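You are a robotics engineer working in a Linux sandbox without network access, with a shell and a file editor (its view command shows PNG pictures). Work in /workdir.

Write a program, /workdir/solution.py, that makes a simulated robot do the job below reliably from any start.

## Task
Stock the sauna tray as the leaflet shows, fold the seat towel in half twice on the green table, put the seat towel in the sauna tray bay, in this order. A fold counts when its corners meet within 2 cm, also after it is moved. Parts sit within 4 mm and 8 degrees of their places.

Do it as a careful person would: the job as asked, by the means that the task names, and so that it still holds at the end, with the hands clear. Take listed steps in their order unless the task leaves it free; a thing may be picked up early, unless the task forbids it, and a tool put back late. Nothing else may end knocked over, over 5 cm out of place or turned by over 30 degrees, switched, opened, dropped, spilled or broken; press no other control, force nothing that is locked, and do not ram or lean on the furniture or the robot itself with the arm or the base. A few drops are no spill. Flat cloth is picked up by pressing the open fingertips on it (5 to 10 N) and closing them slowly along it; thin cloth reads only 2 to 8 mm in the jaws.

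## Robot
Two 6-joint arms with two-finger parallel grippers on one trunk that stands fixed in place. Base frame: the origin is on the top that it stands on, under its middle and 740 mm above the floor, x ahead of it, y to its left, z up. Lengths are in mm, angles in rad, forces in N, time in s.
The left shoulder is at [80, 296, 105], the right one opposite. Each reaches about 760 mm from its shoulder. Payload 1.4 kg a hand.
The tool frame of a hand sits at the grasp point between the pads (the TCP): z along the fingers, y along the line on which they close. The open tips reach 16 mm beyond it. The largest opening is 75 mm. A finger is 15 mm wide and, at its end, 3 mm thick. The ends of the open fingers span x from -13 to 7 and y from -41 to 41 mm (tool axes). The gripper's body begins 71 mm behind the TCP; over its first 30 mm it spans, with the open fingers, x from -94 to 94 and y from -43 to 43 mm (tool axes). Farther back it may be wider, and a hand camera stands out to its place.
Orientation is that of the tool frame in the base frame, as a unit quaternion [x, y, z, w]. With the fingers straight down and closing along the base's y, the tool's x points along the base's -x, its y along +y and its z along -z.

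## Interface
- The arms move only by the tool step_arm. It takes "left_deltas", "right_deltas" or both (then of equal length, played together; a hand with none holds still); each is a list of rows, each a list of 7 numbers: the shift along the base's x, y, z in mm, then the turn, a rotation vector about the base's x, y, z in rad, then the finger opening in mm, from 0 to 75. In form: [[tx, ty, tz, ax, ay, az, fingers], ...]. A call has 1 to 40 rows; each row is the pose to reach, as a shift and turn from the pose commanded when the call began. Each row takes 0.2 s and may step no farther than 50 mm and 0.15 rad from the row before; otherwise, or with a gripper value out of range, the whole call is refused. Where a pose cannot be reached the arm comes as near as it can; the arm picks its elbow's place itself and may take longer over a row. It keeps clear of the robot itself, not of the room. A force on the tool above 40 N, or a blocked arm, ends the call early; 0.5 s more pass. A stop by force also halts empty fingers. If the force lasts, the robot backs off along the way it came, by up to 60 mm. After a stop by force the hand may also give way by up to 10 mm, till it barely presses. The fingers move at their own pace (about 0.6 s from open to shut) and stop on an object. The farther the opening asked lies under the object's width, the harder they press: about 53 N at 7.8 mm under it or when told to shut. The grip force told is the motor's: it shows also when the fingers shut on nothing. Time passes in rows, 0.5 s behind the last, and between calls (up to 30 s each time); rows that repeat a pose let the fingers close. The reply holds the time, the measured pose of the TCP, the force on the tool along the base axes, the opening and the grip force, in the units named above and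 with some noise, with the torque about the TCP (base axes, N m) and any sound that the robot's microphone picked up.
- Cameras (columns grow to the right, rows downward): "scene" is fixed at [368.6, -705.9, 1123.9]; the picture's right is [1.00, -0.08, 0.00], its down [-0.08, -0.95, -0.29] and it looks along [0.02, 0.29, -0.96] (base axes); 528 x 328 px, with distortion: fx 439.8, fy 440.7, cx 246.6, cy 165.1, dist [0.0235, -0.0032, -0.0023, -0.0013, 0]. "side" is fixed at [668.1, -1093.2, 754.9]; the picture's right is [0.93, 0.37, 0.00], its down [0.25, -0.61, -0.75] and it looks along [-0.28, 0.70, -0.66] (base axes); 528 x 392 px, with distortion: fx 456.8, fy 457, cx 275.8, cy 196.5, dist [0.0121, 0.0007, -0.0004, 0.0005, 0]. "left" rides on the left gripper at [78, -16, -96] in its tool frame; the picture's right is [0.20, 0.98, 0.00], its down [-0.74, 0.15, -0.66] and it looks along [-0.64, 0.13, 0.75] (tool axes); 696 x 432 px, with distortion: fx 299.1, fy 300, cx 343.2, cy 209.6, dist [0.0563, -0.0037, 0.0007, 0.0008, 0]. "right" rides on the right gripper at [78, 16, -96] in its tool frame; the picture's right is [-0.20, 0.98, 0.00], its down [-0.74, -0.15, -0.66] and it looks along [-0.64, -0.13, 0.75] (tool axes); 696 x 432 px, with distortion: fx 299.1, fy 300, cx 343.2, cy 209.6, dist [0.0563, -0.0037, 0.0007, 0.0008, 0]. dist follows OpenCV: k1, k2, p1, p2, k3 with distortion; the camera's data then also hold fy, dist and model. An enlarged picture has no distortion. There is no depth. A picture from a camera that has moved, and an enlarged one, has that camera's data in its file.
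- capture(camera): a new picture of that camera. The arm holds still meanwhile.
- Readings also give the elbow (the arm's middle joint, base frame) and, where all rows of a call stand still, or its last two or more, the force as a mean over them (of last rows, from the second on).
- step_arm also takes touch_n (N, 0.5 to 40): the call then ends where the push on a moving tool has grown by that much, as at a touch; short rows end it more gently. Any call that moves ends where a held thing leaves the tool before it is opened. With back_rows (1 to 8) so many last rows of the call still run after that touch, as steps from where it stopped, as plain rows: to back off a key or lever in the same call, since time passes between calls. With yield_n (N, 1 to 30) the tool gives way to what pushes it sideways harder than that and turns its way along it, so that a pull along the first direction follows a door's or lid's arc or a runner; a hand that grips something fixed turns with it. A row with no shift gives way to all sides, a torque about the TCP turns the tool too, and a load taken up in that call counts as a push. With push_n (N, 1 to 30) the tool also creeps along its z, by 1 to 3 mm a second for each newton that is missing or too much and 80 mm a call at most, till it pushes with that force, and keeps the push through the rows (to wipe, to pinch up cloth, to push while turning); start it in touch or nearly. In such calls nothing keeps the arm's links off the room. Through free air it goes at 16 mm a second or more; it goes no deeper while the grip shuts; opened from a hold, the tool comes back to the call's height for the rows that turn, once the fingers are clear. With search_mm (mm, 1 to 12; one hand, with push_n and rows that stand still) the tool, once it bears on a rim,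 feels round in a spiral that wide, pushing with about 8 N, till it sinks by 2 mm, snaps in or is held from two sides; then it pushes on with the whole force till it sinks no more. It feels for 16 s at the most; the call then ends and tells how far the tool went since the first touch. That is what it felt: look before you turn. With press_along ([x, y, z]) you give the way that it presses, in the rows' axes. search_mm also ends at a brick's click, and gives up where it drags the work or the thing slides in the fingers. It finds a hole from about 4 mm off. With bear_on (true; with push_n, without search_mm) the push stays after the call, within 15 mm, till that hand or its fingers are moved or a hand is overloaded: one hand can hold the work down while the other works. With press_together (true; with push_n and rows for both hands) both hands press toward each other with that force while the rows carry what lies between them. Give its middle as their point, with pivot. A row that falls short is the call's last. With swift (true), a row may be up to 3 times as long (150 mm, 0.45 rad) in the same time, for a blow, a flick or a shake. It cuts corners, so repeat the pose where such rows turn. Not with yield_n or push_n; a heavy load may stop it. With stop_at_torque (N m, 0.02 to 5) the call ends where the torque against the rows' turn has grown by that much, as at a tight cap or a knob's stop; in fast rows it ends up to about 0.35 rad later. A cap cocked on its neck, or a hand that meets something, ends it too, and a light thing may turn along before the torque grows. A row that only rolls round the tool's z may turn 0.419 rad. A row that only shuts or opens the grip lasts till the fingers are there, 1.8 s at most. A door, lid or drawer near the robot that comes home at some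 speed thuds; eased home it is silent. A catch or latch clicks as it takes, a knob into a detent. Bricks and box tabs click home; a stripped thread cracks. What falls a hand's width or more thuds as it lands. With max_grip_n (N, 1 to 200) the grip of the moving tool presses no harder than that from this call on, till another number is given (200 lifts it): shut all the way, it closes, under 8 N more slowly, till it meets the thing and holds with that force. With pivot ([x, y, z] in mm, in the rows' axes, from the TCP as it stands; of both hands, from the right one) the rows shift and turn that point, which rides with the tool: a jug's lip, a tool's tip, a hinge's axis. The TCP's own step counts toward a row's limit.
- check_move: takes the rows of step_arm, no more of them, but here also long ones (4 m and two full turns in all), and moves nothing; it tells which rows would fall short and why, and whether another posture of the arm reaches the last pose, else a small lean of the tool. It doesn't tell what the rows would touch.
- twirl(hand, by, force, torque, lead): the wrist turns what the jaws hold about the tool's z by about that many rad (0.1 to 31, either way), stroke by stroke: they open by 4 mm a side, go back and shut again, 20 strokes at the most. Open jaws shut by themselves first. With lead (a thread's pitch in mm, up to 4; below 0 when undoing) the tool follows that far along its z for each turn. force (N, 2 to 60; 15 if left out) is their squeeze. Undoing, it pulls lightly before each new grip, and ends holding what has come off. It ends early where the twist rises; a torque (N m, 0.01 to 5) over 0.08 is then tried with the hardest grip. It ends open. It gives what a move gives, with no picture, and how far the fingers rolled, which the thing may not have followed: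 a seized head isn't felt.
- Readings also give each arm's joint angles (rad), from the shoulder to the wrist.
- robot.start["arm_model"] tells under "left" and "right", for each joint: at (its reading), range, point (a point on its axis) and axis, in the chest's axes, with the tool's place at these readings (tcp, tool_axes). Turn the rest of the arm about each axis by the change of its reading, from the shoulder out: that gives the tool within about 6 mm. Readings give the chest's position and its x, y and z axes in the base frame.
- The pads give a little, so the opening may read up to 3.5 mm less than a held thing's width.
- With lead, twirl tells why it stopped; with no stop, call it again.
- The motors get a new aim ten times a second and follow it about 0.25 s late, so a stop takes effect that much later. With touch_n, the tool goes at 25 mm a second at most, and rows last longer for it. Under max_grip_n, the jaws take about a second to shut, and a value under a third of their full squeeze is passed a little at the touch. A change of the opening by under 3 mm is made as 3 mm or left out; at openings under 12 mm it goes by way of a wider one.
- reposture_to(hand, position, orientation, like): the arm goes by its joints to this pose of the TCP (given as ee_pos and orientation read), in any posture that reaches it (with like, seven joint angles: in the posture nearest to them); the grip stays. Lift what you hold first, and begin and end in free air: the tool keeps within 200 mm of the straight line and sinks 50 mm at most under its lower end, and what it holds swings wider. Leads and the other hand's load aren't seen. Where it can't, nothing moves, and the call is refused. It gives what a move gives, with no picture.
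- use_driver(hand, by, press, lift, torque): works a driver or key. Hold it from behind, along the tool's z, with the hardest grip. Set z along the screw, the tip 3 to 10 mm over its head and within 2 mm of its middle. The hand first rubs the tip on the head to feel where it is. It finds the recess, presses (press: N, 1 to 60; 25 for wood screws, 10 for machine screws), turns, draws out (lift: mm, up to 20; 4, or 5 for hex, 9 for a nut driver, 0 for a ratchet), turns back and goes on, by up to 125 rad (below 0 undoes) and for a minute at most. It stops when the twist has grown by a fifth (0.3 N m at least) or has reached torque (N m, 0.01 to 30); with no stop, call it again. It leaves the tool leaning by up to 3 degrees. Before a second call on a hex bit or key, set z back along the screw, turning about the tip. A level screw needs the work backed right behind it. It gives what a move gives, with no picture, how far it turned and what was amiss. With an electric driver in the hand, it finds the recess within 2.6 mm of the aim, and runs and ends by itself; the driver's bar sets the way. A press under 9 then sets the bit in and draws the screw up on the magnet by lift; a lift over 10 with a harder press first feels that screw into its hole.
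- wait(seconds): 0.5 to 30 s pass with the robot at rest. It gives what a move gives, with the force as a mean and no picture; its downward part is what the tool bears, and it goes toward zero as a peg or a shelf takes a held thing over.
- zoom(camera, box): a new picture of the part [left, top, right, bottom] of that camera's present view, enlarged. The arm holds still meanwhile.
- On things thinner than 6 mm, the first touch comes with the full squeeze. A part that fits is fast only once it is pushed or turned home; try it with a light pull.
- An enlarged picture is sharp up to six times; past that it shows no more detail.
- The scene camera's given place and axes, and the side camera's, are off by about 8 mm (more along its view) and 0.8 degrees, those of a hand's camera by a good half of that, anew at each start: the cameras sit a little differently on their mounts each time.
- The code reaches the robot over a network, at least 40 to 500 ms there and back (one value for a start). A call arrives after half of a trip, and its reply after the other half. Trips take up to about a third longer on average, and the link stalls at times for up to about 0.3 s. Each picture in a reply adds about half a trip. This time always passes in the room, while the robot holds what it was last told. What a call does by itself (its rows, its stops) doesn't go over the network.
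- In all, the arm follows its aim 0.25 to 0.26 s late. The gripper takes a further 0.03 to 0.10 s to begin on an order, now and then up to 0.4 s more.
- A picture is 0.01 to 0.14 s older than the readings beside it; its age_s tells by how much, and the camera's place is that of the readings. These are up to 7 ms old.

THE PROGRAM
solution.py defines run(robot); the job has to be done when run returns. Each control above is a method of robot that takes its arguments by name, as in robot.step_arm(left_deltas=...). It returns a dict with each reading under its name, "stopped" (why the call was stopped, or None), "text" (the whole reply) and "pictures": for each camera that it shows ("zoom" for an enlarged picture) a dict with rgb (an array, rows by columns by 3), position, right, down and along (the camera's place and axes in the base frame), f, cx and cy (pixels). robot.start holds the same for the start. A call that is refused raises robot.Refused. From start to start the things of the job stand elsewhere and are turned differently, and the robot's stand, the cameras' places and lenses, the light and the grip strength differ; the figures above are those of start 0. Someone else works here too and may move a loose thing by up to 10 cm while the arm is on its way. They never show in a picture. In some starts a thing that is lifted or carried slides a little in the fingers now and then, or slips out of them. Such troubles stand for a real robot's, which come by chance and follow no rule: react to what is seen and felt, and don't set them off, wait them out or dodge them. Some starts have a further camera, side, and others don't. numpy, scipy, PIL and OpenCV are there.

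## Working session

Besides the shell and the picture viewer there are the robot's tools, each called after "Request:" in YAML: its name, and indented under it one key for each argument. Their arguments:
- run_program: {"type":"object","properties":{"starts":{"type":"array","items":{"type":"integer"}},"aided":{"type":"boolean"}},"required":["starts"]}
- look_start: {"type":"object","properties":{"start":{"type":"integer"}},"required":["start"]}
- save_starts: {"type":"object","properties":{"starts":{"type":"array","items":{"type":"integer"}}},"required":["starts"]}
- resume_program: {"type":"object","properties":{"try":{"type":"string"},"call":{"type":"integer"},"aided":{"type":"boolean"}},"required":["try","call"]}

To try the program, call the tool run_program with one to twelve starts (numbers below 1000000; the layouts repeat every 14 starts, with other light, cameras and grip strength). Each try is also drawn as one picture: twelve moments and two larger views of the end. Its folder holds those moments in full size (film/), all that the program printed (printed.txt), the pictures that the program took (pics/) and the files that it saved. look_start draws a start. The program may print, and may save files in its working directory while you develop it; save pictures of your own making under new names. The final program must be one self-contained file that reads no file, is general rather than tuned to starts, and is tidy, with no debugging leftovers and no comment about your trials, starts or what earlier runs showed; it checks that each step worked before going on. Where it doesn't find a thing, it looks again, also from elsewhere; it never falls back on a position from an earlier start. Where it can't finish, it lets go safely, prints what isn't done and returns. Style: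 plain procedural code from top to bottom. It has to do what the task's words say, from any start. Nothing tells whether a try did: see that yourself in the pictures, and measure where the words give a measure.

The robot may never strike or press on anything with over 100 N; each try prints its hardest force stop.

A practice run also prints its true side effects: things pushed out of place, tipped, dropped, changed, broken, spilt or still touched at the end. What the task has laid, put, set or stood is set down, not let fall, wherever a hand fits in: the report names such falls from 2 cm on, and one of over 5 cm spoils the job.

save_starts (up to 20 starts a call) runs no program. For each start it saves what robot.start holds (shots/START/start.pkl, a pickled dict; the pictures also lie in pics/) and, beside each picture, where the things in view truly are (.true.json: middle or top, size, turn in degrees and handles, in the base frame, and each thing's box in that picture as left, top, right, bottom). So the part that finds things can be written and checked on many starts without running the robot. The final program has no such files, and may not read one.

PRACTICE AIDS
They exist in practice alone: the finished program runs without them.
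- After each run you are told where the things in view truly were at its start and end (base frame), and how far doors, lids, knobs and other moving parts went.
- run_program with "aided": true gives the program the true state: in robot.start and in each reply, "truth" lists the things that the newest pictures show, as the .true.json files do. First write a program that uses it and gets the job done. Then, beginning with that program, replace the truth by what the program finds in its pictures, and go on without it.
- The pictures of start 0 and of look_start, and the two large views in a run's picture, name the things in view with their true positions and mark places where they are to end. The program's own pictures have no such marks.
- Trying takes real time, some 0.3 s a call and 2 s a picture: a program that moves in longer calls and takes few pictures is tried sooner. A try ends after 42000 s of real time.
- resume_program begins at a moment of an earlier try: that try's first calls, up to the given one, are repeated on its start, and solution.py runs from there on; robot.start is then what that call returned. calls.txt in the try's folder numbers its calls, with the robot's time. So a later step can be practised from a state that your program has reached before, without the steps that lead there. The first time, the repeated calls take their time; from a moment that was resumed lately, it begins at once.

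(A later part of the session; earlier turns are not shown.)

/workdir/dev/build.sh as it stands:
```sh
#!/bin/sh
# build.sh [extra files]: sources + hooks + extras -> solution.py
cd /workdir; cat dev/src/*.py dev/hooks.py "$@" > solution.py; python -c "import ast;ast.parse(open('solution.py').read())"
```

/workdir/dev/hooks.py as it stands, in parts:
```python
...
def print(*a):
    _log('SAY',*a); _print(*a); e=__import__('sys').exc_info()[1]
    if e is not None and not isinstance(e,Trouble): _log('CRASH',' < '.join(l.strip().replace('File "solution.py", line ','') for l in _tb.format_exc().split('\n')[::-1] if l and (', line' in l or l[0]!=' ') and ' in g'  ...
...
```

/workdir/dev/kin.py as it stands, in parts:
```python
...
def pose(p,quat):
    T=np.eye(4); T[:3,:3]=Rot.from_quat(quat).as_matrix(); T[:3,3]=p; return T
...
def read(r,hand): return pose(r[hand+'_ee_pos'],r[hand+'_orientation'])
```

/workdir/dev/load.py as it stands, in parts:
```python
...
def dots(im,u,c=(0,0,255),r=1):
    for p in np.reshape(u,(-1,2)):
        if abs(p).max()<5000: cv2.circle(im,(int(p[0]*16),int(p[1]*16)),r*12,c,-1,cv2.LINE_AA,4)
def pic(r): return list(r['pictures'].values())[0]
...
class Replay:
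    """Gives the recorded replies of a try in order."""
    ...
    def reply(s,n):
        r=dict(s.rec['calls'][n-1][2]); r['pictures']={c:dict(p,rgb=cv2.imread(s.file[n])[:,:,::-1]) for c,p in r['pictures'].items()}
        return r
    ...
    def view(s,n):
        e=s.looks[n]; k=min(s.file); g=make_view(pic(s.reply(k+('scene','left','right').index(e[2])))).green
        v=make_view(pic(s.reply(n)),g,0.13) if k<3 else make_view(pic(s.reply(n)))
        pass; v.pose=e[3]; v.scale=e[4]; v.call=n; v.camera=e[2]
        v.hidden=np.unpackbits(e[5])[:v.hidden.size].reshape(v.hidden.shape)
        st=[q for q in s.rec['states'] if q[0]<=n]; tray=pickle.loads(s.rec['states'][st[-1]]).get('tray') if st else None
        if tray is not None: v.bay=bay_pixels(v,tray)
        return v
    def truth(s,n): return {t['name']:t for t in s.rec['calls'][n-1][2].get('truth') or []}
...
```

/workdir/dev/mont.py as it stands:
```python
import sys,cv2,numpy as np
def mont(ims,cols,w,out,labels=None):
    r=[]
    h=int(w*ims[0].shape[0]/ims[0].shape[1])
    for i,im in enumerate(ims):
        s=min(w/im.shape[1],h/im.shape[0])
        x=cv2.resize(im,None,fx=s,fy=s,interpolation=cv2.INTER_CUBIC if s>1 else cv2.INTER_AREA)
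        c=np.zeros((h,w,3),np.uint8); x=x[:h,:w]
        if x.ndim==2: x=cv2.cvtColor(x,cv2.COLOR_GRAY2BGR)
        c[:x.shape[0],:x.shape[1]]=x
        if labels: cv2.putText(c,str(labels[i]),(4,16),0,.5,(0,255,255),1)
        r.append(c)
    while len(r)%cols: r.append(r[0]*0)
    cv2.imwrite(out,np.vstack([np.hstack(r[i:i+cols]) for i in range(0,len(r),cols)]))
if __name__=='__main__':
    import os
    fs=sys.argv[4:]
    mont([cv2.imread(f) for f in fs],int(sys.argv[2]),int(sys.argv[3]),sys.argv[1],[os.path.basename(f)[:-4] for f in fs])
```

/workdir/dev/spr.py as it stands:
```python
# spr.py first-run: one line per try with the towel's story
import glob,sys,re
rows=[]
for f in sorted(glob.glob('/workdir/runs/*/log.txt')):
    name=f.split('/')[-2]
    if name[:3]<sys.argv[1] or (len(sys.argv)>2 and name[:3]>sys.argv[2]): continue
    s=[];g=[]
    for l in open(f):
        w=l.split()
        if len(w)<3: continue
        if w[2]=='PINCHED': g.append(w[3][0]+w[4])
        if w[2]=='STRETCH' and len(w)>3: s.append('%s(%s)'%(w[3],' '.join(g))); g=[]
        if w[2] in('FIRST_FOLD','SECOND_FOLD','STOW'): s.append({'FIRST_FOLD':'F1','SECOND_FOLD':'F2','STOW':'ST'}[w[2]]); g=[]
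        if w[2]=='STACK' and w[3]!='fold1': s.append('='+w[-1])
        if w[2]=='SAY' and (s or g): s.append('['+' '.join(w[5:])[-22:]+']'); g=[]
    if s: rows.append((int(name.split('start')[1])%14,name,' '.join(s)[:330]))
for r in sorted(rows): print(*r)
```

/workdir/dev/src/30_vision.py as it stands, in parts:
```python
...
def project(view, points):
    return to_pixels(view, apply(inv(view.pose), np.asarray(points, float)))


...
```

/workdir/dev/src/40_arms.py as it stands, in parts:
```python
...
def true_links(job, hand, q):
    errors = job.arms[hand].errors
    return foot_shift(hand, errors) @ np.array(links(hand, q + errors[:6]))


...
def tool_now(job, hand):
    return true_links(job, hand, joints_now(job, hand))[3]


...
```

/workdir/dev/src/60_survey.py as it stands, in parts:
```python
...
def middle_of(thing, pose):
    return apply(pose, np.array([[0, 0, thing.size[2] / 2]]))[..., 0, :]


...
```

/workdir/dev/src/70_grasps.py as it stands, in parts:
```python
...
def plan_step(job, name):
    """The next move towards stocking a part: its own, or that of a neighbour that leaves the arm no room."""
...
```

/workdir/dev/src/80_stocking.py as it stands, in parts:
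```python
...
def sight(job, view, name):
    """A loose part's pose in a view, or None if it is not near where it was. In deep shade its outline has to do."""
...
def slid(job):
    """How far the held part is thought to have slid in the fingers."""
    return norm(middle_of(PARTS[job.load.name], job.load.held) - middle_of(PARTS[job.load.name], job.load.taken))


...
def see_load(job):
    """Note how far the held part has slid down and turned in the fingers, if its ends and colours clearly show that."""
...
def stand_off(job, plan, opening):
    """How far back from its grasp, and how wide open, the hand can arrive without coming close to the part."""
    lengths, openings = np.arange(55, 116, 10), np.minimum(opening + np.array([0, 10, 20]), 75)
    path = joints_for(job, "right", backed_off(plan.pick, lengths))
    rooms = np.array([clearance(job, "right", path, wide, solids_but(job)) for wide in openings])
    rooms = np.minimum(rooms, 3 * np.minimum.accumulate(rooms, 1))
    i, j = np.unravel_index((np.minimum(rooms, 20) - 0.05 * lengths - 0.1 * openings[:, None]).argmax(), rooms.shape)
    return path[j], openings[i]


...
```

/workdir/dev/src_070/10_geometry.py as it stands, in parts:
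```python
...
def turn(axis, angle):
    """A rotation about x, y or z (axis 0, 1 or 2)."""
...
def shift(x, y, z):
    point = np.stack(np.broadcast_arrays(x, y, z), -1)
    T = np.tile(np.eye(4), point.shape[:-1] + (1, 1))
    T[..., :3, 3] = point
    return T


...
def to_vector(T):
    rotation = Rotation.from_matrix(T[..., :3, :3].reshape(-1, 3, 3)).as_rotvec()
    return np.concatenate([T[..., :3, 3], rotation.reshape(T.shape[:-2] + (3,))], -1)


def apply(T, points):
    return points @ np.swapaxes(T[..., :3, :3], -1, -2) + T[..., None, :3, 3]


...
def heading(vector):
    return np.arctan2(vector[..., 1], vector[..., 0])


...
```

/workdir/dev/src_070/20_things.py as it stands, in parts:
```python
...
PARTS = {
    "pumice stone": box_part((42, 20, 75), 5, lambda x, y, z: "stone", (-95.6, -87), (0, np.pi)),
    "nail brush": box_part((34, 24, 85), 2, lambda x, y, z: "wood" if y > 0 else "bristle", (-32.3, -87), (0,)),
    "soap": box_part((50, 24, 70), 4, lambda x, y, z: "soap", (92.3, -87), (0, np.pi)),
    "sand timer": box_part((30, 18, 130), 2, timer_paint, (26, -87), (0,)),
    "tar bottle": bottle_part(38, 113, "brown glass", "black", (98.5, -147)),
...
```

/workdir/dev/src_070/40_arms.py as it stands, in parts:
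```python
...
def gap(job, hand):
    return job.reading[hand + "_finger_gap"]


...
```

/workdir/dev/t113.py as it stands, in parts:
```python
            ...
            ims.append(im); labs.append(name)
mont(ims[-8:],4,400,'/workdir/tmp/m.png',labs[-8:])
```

```bash
cd /workdir; python dev/names.py; sh dev/build.sh dev/xlib.py; rm -rf dev/src_077; cp -r dev/src dev/src_077; cat > dev/t114.py <<'EOF'
exec(open('/workdir/dev/load.py').read())
R=Replay('070_start145'); job=R.job(149); job.stocked=['pumice stone','nail brush','soap']
t=time.time(); plan=plan_step(job,'sand timer'); job.poses['sand timer']=plan.pick@inv(plan.grasp)
q,o=stand_off(job,plan,plan.width+16); print(norm((true_links(job,'right',q)[3]-plan.pick)[:3,3]),o,time.time()-t)
R=Replay('070_start154'); job=R.job(110); R.i=109; t=time.time()
job.load.held=job.load.taken; see_load(job); print(slid(job),to_vector(job.load.held@inv(job.load.taken)),time.time()-t)
job=R.job(139); v=R.view(142); t=time.time(); p=sight(job,v,'soap'); print(middle_of(PARTS['soap'],p),R.truth(142)['tar soap bar']['centre'],time.time()-t)
EOF
python dev/t114.py; df -h /workdir | tail -1
```

```text
unused ['run'] twice ['i'] lines 2523
54.99999999999989 54.0 0.47829413414001465
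15.984740432963557 [-1.75  0.   15.9   0.   -0.02  0.  ] 0.13860654830932617
[ 364.79 -333.99   11.6 ] [364.0, -334.0, 12.0] 0.8717143535614014
/dev/vda        252G  7.0G   75G   9% /
```

```bash
cd /workdir; sed -i 's/(np.minimum(rooms, 20) - 0.05 \* lengths/(np.minimum(rooms, 25) - 0.05 * lengths/' dev/src/80_stocking.py; sh dev/build.sh dev/xlib.py
```

```text
(no output)
```

Request:
run_program:
  starts: [156,157,158,159,160,161,162,163,164,165,168,169]
  aided: true

```text
start 156: the program ran to its end; ended at 1258 s after 520 calls; force stops 0; side effects: none; picture: runs/077_start156/film.png
truly, at the start (base frame, mm): tar shampoo bottle middle [453.0, -198.0, 57.0], turned -25.0 degrees; lotion bottle middle [154.0, -330.0, 52.0], turned 131.0 degrees; birch scent bottle middle [250.0, -316.0, 49.0], turned -47.0 degrees; sauna honey bottle middle [179.0, -428.0, 40.0], turned -138.0 degrees; tar soap bar middle [300.0, -375.0, 35.0], turned 103.0 degrees; sauna sand timer middle [482.0, -267.0, 9.0], turned -44.0 degrees; nail brush middle [354.0, -253.0, 43.0], turned -136.0 degrees; pumice stone middle [242.0, -461.0, 38.0], turned 78.0 degrees; seat towel middle [217.0, -139.0, 21.0], its own corners [[182.0, -137.0, 3.0], [99.0, -172.0, 3.0], [236.0, -263.0, 3.0], [270.0, 8.0, 3.0]], 29% lying open; green table top [375.0, -191.0, 0.0], turned -45.0 degrees; sauna tray bay top [541.0, -463.0, 5.0], turned -45.0 degrees; sauna tray middle [502.0, -502.0, 15.0], turned -45.0 degrees
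truly, at the end (base frame, mm): tar shampoo bottle middle [465.0, -675.0, 63.0], turned -71.0 degrees; lotion bottle middle [331.0, -537.0, 58.0], turned 39.0 degrees; birch scent bottle middle [422.0, -628.0, 55.0], turned 147.0 degrees; sauna honey bottle middle [378.0, -584.0, 46.0], turned 118.0 degrees; tar soap bar middle [507.0, -628.0, 41.0], turned 135.0 degrees; sauna sand timer middle [459.0, -583.0, 71.0], turned -46.0 degrees; nail brush middle [417.0, -541.0, 49.0], turned -45.0 degrees; pumice stone middle [373.0, -495.0, 44.0], turned 135.0 degrees; seat towel middle [525.0, -452.0, 19.0], its own corners [[529.0, -583.0, 19.0], [522.0, -572.0, 13.0], [514.0, -567.0, 9.0], [505.0, -573.0, 21.0]], 26% lying open; green table top [375.0, -191.0, 0.0], turned -45.0 degrees; sauna tray bay top [541.0, -463.0, 5.0], turned -45.0 degrees
Trying again: the nail brush has slid in the fingers.
Trying again: the soap has slid in the fingers.
The tray is stocked, and the folded towel lies in its bay.
520 t1256 END cpu 147 rss 501 8

start 157: the program did not end by itself; ended at 35 s after 31 calls; force stops 0; side effects: none; picture: runs/077_start157/film.png
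truly, at the start (base frame, mm): tar shampoo bottle middle [389.0, -237.0, 57.0], turned 175.0 degrees; lotion bottle middle [214.0, -383.0, 52.0], turned 178.0 degrees; birch scent bottle middle [288.0, -411.0, 49.0], turned -101.0 degrees; sauna honey bottle middle [158.0, -332.0, 40.0], turned 169.0 degrees; tar soap bar middle [381.0, -367.0, 35.0], turned 99.0 degrees; sauna sand timer middle [453.0, -283.0, 9.0], turned -45.0 degrees; nail brush middle [314.0, -304.0, 43.0], turned -63.0 degrees; pumice stone middle [256.0, -505.0, 38.0], turned 50.0 degrees; seat towel middle [253.0, -141.0, 22.0], its own corners [[225.0, -122.0, 3.0], [132.0, -112.0, 5.0], [191.0, -238.0, 6.0], [366.0, -44.0, 3.0]], 27% lying open; green table top [375.0, -191.0, 0.0], turned -45.0 degrees; sauna tray bay top [541.0, -463.0, 5.0], turned -45.0 degrees; sauna tray middle [502.0, -502.0, 15.0], turned -45.0 degrees
truly, at the end (base frame, mm): tar shampoo bottle middle [389.0, -237.0, 57.0], turned 175.0 degrees; lotion bottle middle [214.0, -383.0, 52.0], turned 178.0 degrees; birch scent bottle middle [288.0, -411.0, 49.0], turned -101.0 degrees; sauna honey bottle middle [158.0, -332.0, 40.0], turned 169.0 degrees; tar soap bar middle [381.0, -367.0, 35.0], turned 99.0 degrees; sauna sand timer middle [453.0, -283.0, 9.0], turned -45.0 degrees; nail brush middle [314.0, -304.0, 43.0], turned -63.0 degrees; pumice stone middle [256.0, -505.0, 38.0], turned 50.0 degrees; seat towel middle [253.0, -141.0, 22.0], its own corners [[225.0, -122.0, 3.0], [132.0, -112.0, 5.0], [191.0, -238.0, 6.0], [366.0, -44.0, 3.0]], 27% lying open; green table top [375.0, -191.0, 0.0], turned -45.0 degrees; sauna tray bay top [541.0, -463.0, 5.0], turned -45.0 degrees

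start 158: the simulator could not run this start; take another

start 159: the program ran to its end; ended at 1011 s after 490 calls; force stops 1, the hardest at 42 N; side effects: none; picture: runs/077_start159/film.png
truly, at the start (base frame, mm): tar shampoo bottle middle [388.0, -264.0, 57.0], turned -25.0 degrees; lotion bottle middle [365.0, -385.0, 52.0], turned -46.0 degrees; birch scent bottle middle [437.0, -216.0, 49.0], turned 81.0 degrees; sauna honey bottle middle [242.0, -450.0, 40.0], turned 152.0 degrees; tar soap bar middle [311.0, -420.0, 35.0], turned -40.0 degrees; sauna sand timer middle [450.0, -310.0, 9.0], turned -46.0 degrees; nail brush middle [344.0, -304.0, 43.0], turned 30.0 degrees; pumice stone middle [219.0, -338.0, 38.0], turned 52.0 degrees; seat towel middle [266.0, -129.0, 20.0], its own corners [[229.0, -116.0, 3.0], [138.0, -130.0, 7.0], [237.0, -246.0, 4.0], [341.0, -3.0, 3.0]], 28% lying open; green table top [375.0, -191.0, 0.0], turned -45.0 degrees; sauna tray bay top [541.0, -463.0, 5.0], turned -45.0 degrees; sauna tray middle [502.0, -502.0, 15.0], turned -45.0 degrees
truly, at the end (base frame, mm): tar shampoo bottle middle [465.0, -675.0, 63.0], turned -55.0 degrees; lotion bottle middle [331.0, -538.0, 58.0], turned -76.0 degrees; birch scent bottle middle [420.0, -629.0, 55.0], turned -174.0 degrees; sauna honey bottle middle [376.0, -586.0, 46.0], turned -163.0 degrees; tar soap bar middle [506.0, -627.0, 41.0], turned -45.0 degrees; sauna sand timer middle [460.0, -582.0, 71.0], turned -46.0 degrees; nail brush middle [418.0, -541.0, 49.0], turned -46.0 degrees; pumice stone middle [374.0, -496.0, 44.0], turned -44.0 degrees; seat towel middle [552.0, -464.0, 20.0], its own corners [[527.0, -588.0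, 27.0], [509.0, -566.0, 24.0], [514.0, -550.0, 8.0], [521.0, -583.0, 38.0]], 26% lying open; green table top [375.0, -191.0, 0.0], turned -45.0 degrees; sauna tray bay top [541.0, -463.0, 5.0], turned -45.0 degrees
Trying again: the arm stopped in row 1 (right hand): the force on the tool passed its limit at 42 N (the readings are from after the stop).
The tray is stocked, and the folded towel lies in its bay.
490 t1010 END cpu 155 rss 475 8

start 160: the simulator could not run this start; take another

start 161: the simulator could not run this start; take another

start 162: the program did not end by itself; ended at 49 s after 35 calls; force stops 0; side effects: none; picture: runs/077_start162/film.png
truly, at the start (base frame, mm): tar shampoo bottle middle [317.0, -431.0, 57.0], turned 14.0 degrees; lotion bottle middle [381.0, -381.0, 52.0], turned -130.0 degrees; birch scent bottle middle [232.0, -488.0, 49.0], turned -176.0 degrees; sauna honey bottle middle [282.0, -367.0, 40.0], turned -59.0 degrees; tar soap bar middle [173.0, -437.0, 35.0], turned 120.0 degrees; sauna sand timer middle [458.0, -277.0, 9.0], turned -51.0 degrees; nail brush middle [403.0, -198.0, 43.0], turned -158.0 degrees; pumice stone middle [154.0, -278.0, 38.0], turned 53.0 degrees; seat towel middle [223.0, -124.0, 20.0], its own corners [[189.0, -124.0, 3.0], [96.0, -152.0, 8.0], [230.0, -249.0, 3.0], [311.0, 32.0, 3.0]], 31% lying open; green table top [375.0, -191.0, 0.0], turned -45.0 degrees; sauna tray bay top [541.0, -463.0, 5.0], turned -45.0 degrees; sauna tray middle [502.0, -502.0, 15.0], turned -45.0 degrees; leaflet middle [717.0, -275.0, 133.0], turned -43.0 degrees
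truly, at the end (base frame, mm): tar shampoo bottle middle [317.0, -431.0, 57.0], turned 14.0 degrees; lotion bottle middle [381.0, -381.0, 52.0], turned -130.0 degrees; birch scent bottle middle [232.0, -488.0, 49.0], turned -176.0 degrees; sauna honey bottle middle [282.0, -367.0, 40.0], turned -59.0 degrees; tar soap bar middle [173.0, -437.0, 35.0], turned 120.0 degrees; sauna sand timer middle [458.0, -277.0, 9.0], turned -51.0 degrees; nail brush middle [403.0, -198.0, 43.0], turned -158.0 degrees; pumice stone middle [154.0, -278.0, 38.0], turned 53.0 degrees; seat towel middle [223.0, -124.0, 20.0], its own corners [[189.0, -124.0, 3.0], [96.0, -152.0, 8.0], [230.0, -249.0, 3.0], [311.0, 32.0, 3.0]], 31% lying open; green table top [375.0, -191.0, 0.0], turned -45.0 degrees; sauna tray bay top [541.0, -463.0, 5.0], turned -45.0 degrees

start 163: the program ran to its end; ended at 1848 s after 817 calls; force stops 0; side effects: none; picture: runs/077_start163/film.png
truly, at the start (base frame, mm): tar shampoo bottle middle [397.0, -239.0, 57.0], turned 113.0 degrees; lotion bottle middle [373.0, -379.0, 52.0], turned -59.0 degrees; birch scent bottle middle [272.0, -360.0, 49.0], turned -129.0 degrees; sauna honey bottle middle [160.0, -397.0, 40.0], turned -115.0 degrees; tar soap bar middle [319.0, -405.0, 35.0], turned -28.0 degrees; sauna sand timer middle [459.0, -298.0, 9.0], turned -41.0 degrees; nail brush middle [357.0, -283.0, 43.0], turned -65.0 degrees; pumice stone middle [205.0, -317.0, 38.0], turned 137.0 degrees; seat towel middle [283.0, -120.0, 21.0], its own corners [[249.0, -109.0, 3.0], [158.0, -122.0, 5.0], [261.0, -235.0, 5.0], [357.0, 1.0, 3.0]], 28% lying open; green table top [375.0, -191.0, 0.0], turned -45.0 degrees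; sauna tray bay top [541.0, -463.0, 5.0], turned -45.0 degrees; sauna tray middle [502.0, -502.0, 15.0], turned -45.0 degrees; leaflet middle [726.0, -247.0, 133.0], turned -36.0 degrees
truly, at the end (base frame, mm): tar shampoo bottle middle [466.0, -675.0, 63.0], turned 71.0 degrees; lotion bottle middle [331.0, -537.0, 58.0], turned -91.0 degrees; birch scent bottle middle [421.0, -630.0, 55.0], turned 6.0 degrees; sauna honey bottle middle [379.0, -585.0, 46.0], turned 93.0 degrees; tar soap bar middle [505.0, -627.0, 41.0], turned -46.0 degrees; sauna sand timer middle [459.0, -580.0, 71.0], turned -45.0 degrees; nail brush middle [418.0, -540.0, 49.0], turned -46.0 degrees; pumice stone middle [373.0, -498.0, 44.0], turned 135.0 degrees; seat towel middle [315.0, -118.0, 6.0], its own corners [[134.0, -148.0, 12.0], [445.0, -263.0, 5.0], [435.0, -266.0, 3.0], [124.0, -143.0, 3.0]], 51% lying open; green table top [375.0, -191.0, 0.0], turned -45.0 degrees; sauna tray bay top [541.0, -463.0, 5.0], turned -45.0 degrees
Trying again: the arms would meet.
Trying again: the arms would meet.
Trying again: the arms would meet.
Trying again: the towel is no longer where it was.
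Stopped because the right hand has no room to pinch the towel. Not done: the towel is not folded twice; the towel is not laid in the bay.
817 t1847 END cpu 166 rss 501 8

start 164: the program did not end by itself; ended at 30 s after 31 calls; force stops 0; side effects: none; picture: runs/077_start164/film.png
truly, at the start (base frame, mm): tar shampoo bottle middle [376.0, -264.0, 57.0], turned 66.0 degrees; lotion bottle middle [357.0, -399.0, 52.0], turned -63.0 degrees; birch scent bottle middle [216.0, -346.0, 49.0], turned -41.0 degrees; sauna honey bottle middle [273.0, -443.0, 40.0], turned 39.0 degrees; tar soap bar middle [231.0, -405.0, 35.0], turned 30.0 degrees; sauna sand timer middle [463.0, -269.0, 9.0], turned -42.0 degrees; nail brush middle [391.0, -353.0, 43.0], turned 93.0 degrees; pumice stone middle [172.0, -389.0, 38.0], turned 58.0 degrees; seat towel middle [230.0, -118.0, 22.0], its own corners [[203.0, -99.0, 3.0], [110.0, -88.0, 5.0], [171.0, -218.0, 5.0], [370.0, -20.0, 3.0]], 29% lying open; green table top [375.0, -191.0, 0.0], turned -45.0 degrees; sauna tray bay top [541.0, -463.0, 5.0], turned -45.0 degrees; sauna tray middle [502.0, -502.0, 15.0], turned -45.0 degrees
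truly, at the end (base frame, mm): tar shampoo bottle middle [376.0, -264.0, 57.0], turned 66.0 degrees; lotion bottle middle [357.0, -399.0, 52.0], turned -63.0 degrees; birch scent bottle middle [216.0, -346.0, 49.0], turned -41.0 degrees; sauna honey bottle middle [273.0, -443.0, 40.0], turned 39.0 degrees; tar soap bar middle [231.0, -405.0, 35.0], turned 30.0 degrees; sauna sand timer middle [463.0, -269.0, 9.0], turned -42.0 degrees; nail brush middle [391.0, -353.0, 43.0], turned 93.0 degrees; pumice stone middle [172.0, -389.0, 38.0], turned 58.0 degrees; seat towel middle [230.0, -118.0, 22.0], its own corners [[203.0, -99.0, 3.0], [110.0, -88.0, 5.0], [171.0, -218.0, 5.0], [370.0, -20.0, 3.0]], 29% lying open; green table top [375.0, -191.0, 0.0], turned -45.0 degrees; sauna tray bay top [541.0, -463.0, 5.0], turned -45.0 degrees

start 165: the program ran to its end; ended at 2206 s after 949 calls; force stops 0; side effects: none; picture: runs/077_start165/film.png
truly, at the start (base frame, mm): tar shampoo bottle middle [280.0, -460.0, 57.0], turned -133.0 degrees; lotion bottle middle [419.0, -204.0, 52.0], turned -52.0 degrees; birch scent bottle middle [304.0, -328.0, 49.0], turned 95.0 degrees; sauna honey bottle middle [175.0, -342.0, 40.0], turned 51.0 degrees; tar soap bar middle [350.0, -264.0, 35.0], turned -135.0 degrees; sauna sand timer middle [374.0, -346.0, 9.0], turned -49.0 degrees; nail brush middle [199.0, -427.0, 43.0], turned -88.0 degrees; pumice stone middle [234.0, -389.0, 38.0], turned -64.0 degrees; seat towel middle [276.0, -142.0, 21.0], its own corners [[243.0, -131.0, 3.0], [152.0, -144.0, 4.0], [249.0, -253.0, 4.0], [352.0, -19.0, 3.0]], 28% lying open; green table top [375.0, -191.0, 0.0], turned -45.0 degrees; sauna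 tray bay top [541.0, -463.0, 5.0], turned -45.0 degrees; sauna tray middle [502.0, -502.0, 15.0], turned -45.0 degrees
truly, at the end (base frame, mm): tar shampoo bottle middle [466.0, -675.0, 63.0], turned -147.0 degrees; lotion bottle middle [331.0, -538.0, 58.0], turned -82.0 degrees; birch scent bottle middle [423.0, -629.0, 55.0], turned -71.0 degrees; sauna honey bottle middle [377.0, -585.0, 46.0], turned -38.0 degrees; tar soap bar middle [505.0, -629.0, 41.0], turned 134.0 degrees; sauna sand timer middle [459.0, -581.0, 71.0], turned -46.0 degrees; nail brush middle [418.0, -540.0, 49.0], turned -45.0 degrees; pumice stone middle [374.0, -496.0, 44.0], turned -46.0 degrees; seat towel middle [532.0, -456.0, 18.0], its own corners [[517.0, -573.0, 36.0], [520.0, -570.0, 9.0], [523.0, -574.0, 14.0], [518.0, -589.0, 14.0]], 27% lying open; green table top [375.0, -191.0, 0.0], turned -45.0 degrees; sauna tray bay top [541.0, -463.0, 5.0], turned -45.0 degrees
Trying again: the arm stopped in row 4 (left hand): the held thing left the tool.
Trying again: the towel would not lie flat.
The tray is stocked, and the folded towel lies in its bay.
949 t2205 END cpu 163 rss 503 8

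start 168: the program ran to its end; ended at 1422 s after 683 calls; force stops 0; side effects: none; picture: runs/077_start168/film.png
truly, at the start (base frame, mm): tar shampoo bottle middle [446.0, -172.0, 57.0], turned 150.0 degrees; lotion bottle middle [362.0, -381.0, 52.0], turned -80.0 degrees; birch scent bottle middle [277.0, -473.0, 49.0], turned 8.0 degrees; sauna honey bottle middle [161.0, -324.0, 40.0], turned -136.0 degrees; tar soap bar middle [194.0, -393.0, 35.0], turned -39.0 degrees; sauna sand timer middle [464.0, -266.0, 9.0], turned -49.0 degrees; nail brush middle [276.0, -357.0, 43.0], turned 11.0 degrees; pumice stone middle [342.0, -276.0, 38.0], turned -110.0 degrees; seat towel middle [214.0, -137.0, 21.0], its own corners [[191.0, -116.0, 3.0], [102.0, -80.0, 6.0], [129.0, -212.0, 8.0], [345.0, -72.0, 3.0]], 27% lying open; green table top [375.0, -191.0, 0.0], turned -45.0 degrees; sauna tray bay top [541.0, -463.0, 5.0], turned -45.0 degrees; sauna tray middle [502.0, -502.0, 15.0], turned -45.0 degrees
truly, at the end (base frame, mm): tar shampoo bottle middle [465.0, -675.0, 63.0], turned 90.0 degrees; lotion bottle middle [332.0, -538.0, 58.0], turned -111.0 degrees; birch scent bottle middle [421.0, -630.0, 55.0], turned -96.0 degrees; sauna honey bottle middle [377.0, -584.0, 46.0], turned -61.0 degrees; tar soap bar middle [505.0, -628.0, 41.0], turned -45.0 degrees; sauna sand timer middle [459.0, -580.0, 71.0], turned -45.0 degrees; nail brush middle [418.0, -539.0, 49.0], turned -45.0 degrees; pumice stone middle [373.0, -495.0, 44.0], turned 135.0 degrees; seat towel middle [535.0, -452.0, 18.0], its own corners [[523.0, -572.0, 29.0], [531.0, -559.0, 9.0], [530.0, -575.0, 11.0], [524.0, -583.0, 9.0]], 27% lying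 open; green table top [375.0, -191.0, 0.0], turned -45.0 degrees; sauna tray bay top [541.0, -463.0, 5.0], turned -45.0 degrees
Trying again: the nail brush has slid in the fingers.
Trying again: the towel's lower corners do not lie flat.
The tray is stocked, and the folded towel lies in its bay.
683 t1422 END cpu 183 rss 487 8

start 169: the program ran to its end; ended at 653 s after 277 calls; force stops 0; side effects: none; picture: runs/077_start169/film.png
truly, at the start (base frame, mm): tar shampoo bottle middle [466.0, -176.0, 57.0], turned 115.0 degrees; lotion bottle middle [417.0, -241.0, 52.0], turned -8.0 degrees; birch scent bottle middle [280.0, -426.0, 49.0], turned 175.0 degrees; sauna honey bottle middle [140.0, -359.0, 40.0], turned -57.0 degrees; tar soap bar middle [357.0, -401.0, 35.0], turned -115.0 degrees; sauna sand timer middle [437.0, -313.0, 9.0], turned -37.0 degrees; nail brush middle [351.0, -314.0, 43.0], turned 159.0 degrees; pumice stone middle [233.0, -380.0, 38.0], turned -74.0 degrees; seat towel middle [233.0, -166.0, 21.0], its own corners [[197.0, -155.0, 3.0], [108.0, -168.0, 4.0], [208.0, -282.0, 5.0], [326.0, -29.0, 3.0]], 29% lying open; green table top [375.0, -191.0, 0.0], turned -45.0 degrees; sauna tray bay top [541.0, -463.0, 5.0], turned -45.0 degrees; sauna tray middle [502.0, -502.0, 15.0], turned -45.0 degrees
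truly, at the end (base frame, mm): tar shampoo bottle middle [466.0, -176.0, 57.0], turned 115.0 degrees; lotion bottle middle [417.0, -241.0, 52.0], turned -8.0 degrees; birch scent bottle middle [280.0, -426.0, 49.0], turned 175.0 degrees; sauna honey bottle middle [140.0, -359.0, 40.0], turned -57.0 degrees; tar soap bar middle [507.0, -628.0, 41.0], turned 135.0 degrees; sauna sand timer middle [578.0, -482.0, 15.0], turned -7.0 degrees; nail brush middle [417.0, -541.0, 49.0], turned -45.0 degrees; pumice stone middle [373.0, -496.0, 44.0], turned -45.0 degrees; seat towel middle [233.0, -166.0, 21.0], its own corners [[197.0, -155.0, 3.0], [108.0, -168.0, 4.0], [208.0, -282.0, 5.0], [326.0, -29.0, 3.0]], 29% lying open; green table top [375.0, -191.0, 0.0], turned -45.0 degrees; sauna tray bay top [541.0, -463.0, 5.0], turned -45.0 degrees
Trying again: the pumice stone has slid in the fingers.
Trying again: the sand timer slipped in the fingers.
Trying again: the hand has no way to take the sand timer.
Trying again: the hand has no way to take the sand timer.
Trying again: the hand has no way to take the sand timer.
Trying again: the hand has no way to take the sand timer.
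Stopped because the hand has no way to take the sand timer. Not done: the sand timer is not stocked; the tar bottle is not stocked; the birch bottle is not stocked; the honey bottle is not stocked; the lotion bottle is not stocked; the towel is not folded twice; the towel is not laid in the bay.
277 t653 END cpu 141 rss 488 3
```

```bash
cd /workdir; ls runs | grep 077; cat runs/077_start157/printed.txt; tail -3 runs/077_start157/calls.txt; dmesg 2>/dev/null | tail -5 | cut -c1-250; free -m; python dev/spr.py 077; grep -h -E "STACK|SIDES" runs/077_*/log.txt | cut -c1-150
```

```text
077_start156
077_start157
077_start158
077_start159
077_start160
077_start161
077_start162
077_start163
077_start164
077_start165
077_start168
077_start169
29 25.7 s zoom
30 28.9 s zoom
31 34.8 s zoom
               total        used        free      shared  buff/cache   available
Mem:            3984         363        3515          13         343        3621
Swap:              0           0           0
0 077_start168 290(l6.7 r4.2) 276(l2.6 r3.1) F1 [rners do not lie flat.] 293() 295(l2.5 r2.8) F1 F2 =21 ST =25 [towel lies in its bay.]
2 077_start156 307(l2.9 r2.6) F1 F2 =24 ST =26 [towel lies in its bay.]
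5 077_start159 320(l3.1 r2.3) F1 F2 =35 ST =40 [towel lies in its bay.]
9 077_start163 298(l0.0 l2.8 r2.8) F1 [the arms would meet.] 282() 286(l3.0 r2.8) F1 [the arms would meet.] 277() 294(l3.2 r2.6) F1 [the arms would meet.] 286() [o longer where it was.] 334(l3.6 r4.0) 315(l2.6 r2.8) F1 F2 [s not laid in the bay.]
11 077_start165 [d thing left the tool.] 324(l5.0 r2.9) 368(l8.5 r2.5) 365(l2.5 r2.5) 324(l6.3 r2.7) 389(l0.0 l2.9 r2.5) 301(l5.4 r5.8) [el would not lie flat.] 468(l4.9 r4.3) 338(l4.3 r0.0 r3.1) 238(l3.8 r2.7) 294(l2.5 r2.9) F1 F2 =21 ST =19 [towel lies in its bay.]
450 t1081 SIDES 339 340 201 196
450 t1081 STACK fold1 top-bottom near 9 -0 5 far 0 0 0
495 t1194 SIDES 150 177 201 198
495 t1194 STACK fold2 -11 -0 3 | -2 5 5 | 13 1 12 | 1 -6 20 max 24
519 t1256 STACK bay -7 2 9 | 2 4 13 | 15 2 19 | -9 -8 21 max 26
423 t858 SIDES 336 343 201 192
423 t858 STACK fold1 top-bottom near 9 5 6 far 10 7 1
465 t951 SIDES 169 184 203 194
465 t951 STACK fold2 -9 -2 3 | -15 -9 3 | 16 7 12 | 8 3 25 max 35
489 t1010 STACK bay -18 12 8 | -10 -2 24 | 18 -5 27 | 10 -5 38 max 40
801 t1810 SIDES 340 343 199 198
801 t1810 STACK fold1 top-bottom near 12 1 10 far 8 7 2
879 t2047 SIDES 340 343 184 201
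879 t2047 STACK fold1 top-bottom near 11 -7 2 far 11 5 5
922 t2145 SIDES 172 177 197 192
922 t2145 STACK fold2 -6 3 3 | 0 7 8 | 12 -7 15 | -6 -3 32 max 21
948 t2205 STACK bay -4 5 9 | 1 4 14 | 8 -10 14 | -4 1 36 max 19
612 t1272 SIDES 341 342 193 193
612 t1272 STACK fold1 top-bottom near 13 -8 18 far 10 -2 6
656 t1367 SIDES 166 181 199 185
656 t1367 STACK fold2 -7 6 3 | 8 -8 7 | 4 3 8 | -5 -1 27 max 21
682 t1422 STACK bay -7 12 9 | 5 -10 9 | 4 0 11 | -3 -3 29 max 25
```

```bash
cd /workdir; cat > dev/trk.py <<'EOF'
# trk.py RUN...: the true corners L1..L4 through the second fold, in the strip's frame (origin: L1 before the fold)
exec(open('/workdir/dev/load.py').read())
for name in sys.argv[1:]:
    R=Replay(name); log=open(R.folder+'/log.txt').read().split('\n')
    n0=[int(l.split()[0]) for l in log if 'SECOND_FOLD' in l][-1]; n1=([int(l.split()[0]) for l in log if 'STOW' in l]+[len(R.rec['calls'])])[0]
    job=R.job(n0); F=None; last=None; print(name)
    for n in range(n0,n1+1):
        t=R.truth(n).get('seat towel')
        if not t or not R.rec['calls'][n-1][2]['pictures']: continue
        C=np.array(t['own_corners'])
        if F is None:
            b=apply(inv(job.bench),C); o=np.argsort(b[:,0]); near=o[:2][np.argsort(b[o[:2],2])]; far=o[2:]
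            L1=[i for i in far if (i-near[0])%2][0]; L2=[i for i in far if i!=L1][0]; order=[L1,L2,near[1],near[0]]
            F=shift(*C[L1,:2],0)@turn(2,heading(C[L1]-C[near[0]]))
        c=apply(inv(F),C[order]); job.reading=[c_[2] for c_ in R.rec['calls'][:n] if 'left_ee_pos' in c_[2]][-1]
        tip=(inv(F)@tool_now(job,'right')@shift(0,0,16))[:3,3]
        if last is None or abs(c-last).max()>1.5: print(n,' | '.join('%4.0f %3.0f %2.0f'%tuple(x) for x in c),' tip %4.0f %3.0f %2.0f'%tuple(tip),'gap',gap(job,'left'),gap(job,'right'))
        last=c
        for e in R.rec['events']:
            if e[0]=='corner' and e[1]==n and n0<n<n1-2: print('     seen',apply(inv(F),e[2].point[None])[0,:2].round(),e[2].square)
EOF
python dev/trk.py 077_start156 077_start159 077_start165 077_start168
```

```text
077_start156
450    0  -0  3 |   10   5  3 | -319  -1 15 | -328  -0 10  tip -476 -502 317 gap 44.0 44.5
     seen [-332.  193.] True
463   -1   1  3 |    8   4  4 | -324   6 15 | -332   7 10  tip -476 -502 317 gap 4.4 44.5
     seen [-332.    4.] True
477   -7  -1  3 |    1   3  4 | -304  10 33 | -312  14  8  tip -288  31  9 gap 4.4 7.2
481   -7  -1  3 |    1   3  4 |  -42  10 84 |  -59   7 62  tip  -51  30 55 gap 4.3 6.5
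     seen [ 4. -7.] True
483   -7  -1  3 |    1   3  4 |  -27   2 59 |  -44  -2 37  tip  -37  21 30 gap 4.3 6.5
486  -10  -4  3 |   -2   0  4 |  -34  -7 59 |  -51 -12 38  tip  -43  12 30 gap 44.5 6.4
     seen [-1. -8.] True
494   -8  -4  3 |    1   0  5 |   16  -5 12 |    3 -11 20  tip -479 -504 320 gap 44.5 44.4
077_start159
423    0   0  3 |   11   6  4 | -319   4 16 | -328   0 10  tip -514 -492 309 gap 44.5 44.3
     seen [-329.  194.] True
434   -1  -0  3 |    9   6  4 | -323   8 14 | -332   5 10  tip -514 -492 309 gap 4.5 44.3
439   -2  -1  3 |    7   6  4 | -325   9 13 | -333   6 10  tip -323  17 49 gap 4.3 75.1
     seen [-333.    8.] True
448   -7  -3  3 |    0   3  4 | -301  17 39 | -297  26 17  tip -289  41  8 gap 4.3 6.7
452   -6  -3  3 |    1   3  4 |  -61  22 89 |  -60  28 67  tip  -52  37 53 gap 4.3 6.5
     seen [-3. -5.] True
454   -5  -3  3 |    2   4  3 |  -52  18 67 |  -52  24 44  tip  -43  33 30 gap 4.3 6.5
     seen [-3. -2.] False
464   -5  -2  3 |    3   4  3 |   28  10 12 |   20   7 25  tip -514 -491 311 gap 44.3 43.9
077_start165
879    0  -0  3 |   11   5  8 | -321  -7  5 | -332  -0  3  tip -399 -519 310 gap 43.9 44.3
     seen [-339.  179.] True
892   -1  -0  3 |    9   5  8 | -324  -2  5 | -335   4  4  tip -400 -519 310 gap 4.7 44.3
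     seen [-334.    2.] True
906   -8  -4  3 |   -1  -0  9 | -307  14 44 | -302  21 11  tip -289  35  9 gap 4.7 6.3
910   -7  -3  3 |   -1  -0  8 |  -56   6 95 |  -63   9 63  tip  -54  28 55 gap 4.7 5.9
     seen [-2. -8.] True
912   -7  -3  3 |    0  -0  9 |  -47   1 71 |  -53   5 38  tip  -46  23 29 gap 4.7 5.9
915   -7  -3  3 |   -1  -0  9 |  -49   0 71 |  -55   4 38  tip  -47  21 29 gap 43.9 5.9
     seen [-2. -9.] True
921   14   1  3 |   20   5  8 |   32  -9 15 |   13  -5 32  tip -399 -519 311 gap 43.9 44.3
077_start168
612    0   0  6 |   10  -2 12 | -321  -9 21 | -333   0  3  tip -411 -516 311 gap 44.2 44.3
     seen [-334.  183.] True
623   -2  -1  5 |    8  -3 12 | -324  -4 20 | -336   5  3  tip -412 -516 311 gap 4.7 44.3
     seen [-333.   10.] True
638   -9  -4  5 |    1  -7 12 | -297   8 43 | -308  27  3  tip -286  40 10 gap 4.6 6.0
642   -9  -4  5 |    2  -7 12 |  -46  -3 88 |  -75  13 56  tip  -55  29 53 gap 4.5 5.8
     seen [ 2. -5.] True
644   -8  -4  5 |    2  -7 11 |  -34  -6 67 |  -63   9 34  tip  -44  25 32 gap 4.5 5.8
     seen [ 2. -5.] True
655   -7  -4  3 |    4  -7  8 |    8 -18  7 |   -5 -11 27  tip -417 -515 313 gap 44.3 44.3
```

```bash
cd /workdir; cat dev/x10.py; ls runs | grep -E "^07[1-6]"; tail -12 runs/076_start147/log.txt | cut -c1-150; ls runs/076_start147/pics | tail -8; cat dev/mont.py | head -30
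```

```text
def _corner_pics(job,point):
    look(job,'right',point+grid([-50,50],[-50,50],[0,25])); _report(job,'now',job.bench)
_wrap('let_down',lambda r,job,inw:_corner_pics(job,tool_now(job,'right')[:3,3]*[1,1,0]+job.bench[:3,:3]@[15,-10,0]))
def _main(robot):
    job=_auto(robot); job.folds=1
    second_fold(job,*inspect_fold(job))
    job.folds=2
    inspect_fold(job)
_ld=let_down
def let_down(job,inwards):
    if list(inwards)!=['right']: return _ld(job,inwards)
    out=-inwards['right']; tool=tool_now(job,'right'); z=23 if _D.t<750 else 17
    tip=(tool@shift(0,0,16))[2,3]
    op=np.r_[np.linspace(14,44,4),[44]*10]; d=np.r_[(op[:4]-4)/2,np.linspace(24,75,10)]; dz=np.r_[0,0,0,0,np.linspace(0,z-tip,3),[z-tip]*7]
    P=shift(out[0]*d,out[1]*d,dz)@tool
    play(job,{'right':within_reach(job,'right',P[:4])},{'right':op[:4]}); _corner_pics(job,tool[:3,3]*[1,1,0]+20*out)
    play(job,{'right':within_reach(job,'right',P[4:])},{'right':op[4:]})
    glide(job,{'right':[shift(0,0,40)@P[-1]]},14)
    _corner_pics(job,tool[:3,3]*[1,1,0]+20*out)
071_start147
072_start151
073_start147
074_start151
075_start147
076_start151
import sys,cv2,numpy as np
def mont(ims,cols,w,out,labels=None):
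    r=[]
    h=int(w*ims[0].shape[0]/ims[0].shape[1])
    for i,im in enumerate(ims):
        s=min(w/im.shape[1],h/im.shape[0])
        x=cv2.resize(im,None,fx=s,fy=s,interpolation=cv2.INTER_CUBIC if s>1 else cv2.INTER_AREA)
        c=np.zeros((h,w,3),np.uint8); x=x[:h,:w]
        if x.ndim==2: x=cv2.cvtColor(x,cv2.COLOR_GRAY2BGR)
        c[:x.shape[0],:x.shape[1]]=x
        if labels: cv2.putText(c,str(labels[i]),(4,16),0,.5,(0,255,255),1)
        r.append(c)
    while len(r)%cols: r.append(r[0]*0)
    cv2.imwrite(out,np.vstack([np.hstack(r[i:i+cols]) for i in range(0,len(r),cols)]))
if __name__=='__main__':
    import os
    fs=sys.argv[4:]
    mont([cv2.imread(f) for f in fs],int(sys.argv[2]),int(sys.argv[3]),sys.argv[1],[os.path.basename(f)[:-4] for f in fs])tail: cannot open 'runs/076_start147/log.txt' for reading: No such file or directory
ls: cannot access 'runs/076_start147/pics': No such file or directory
```

```bash
cd /workdir; cat > dev/t115.py <<'EOF'
exec(open('/workdir/dev/load.py').read())
ims=[];labs=[]
for name in ('073_start147','074_start151','075_start147','076_start151'):
    R=Replay(name); ns=[int(l.split()[0]) for l in open(R.folder+'/log.txt') if 'STACK now' in l]
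    if not ns: continue
    n=ns[-1]; v=R.view(n); im=np.ascontiguousarray(pic(R.reply(n))['rgb'][:,:,::-1]); C=np.array(R.truth(n)['seat towel']['own_corners']); dots(im,project(v,C),r=3)
    ims.append(im); labs.append(name); print(name,n,v.pose[:3,3]-C.mean(0),v.scale)
mont(ims,2,696,'/workdir/tmp/m.png',labs)
EOF
python dev/t115.py
```

```text
073_start147 433 [-82.37 -40.84 193.89] 3.229985810674659
074_start151 422 [-39.34 -78.35 182.3 ] 3.9961180534677094
075_start147 433 [-30.21 -49.83 152.35] 3.854627088421314
076_start151 424 [  8.26 -94.69 137.87] 3.5784040431432027
```

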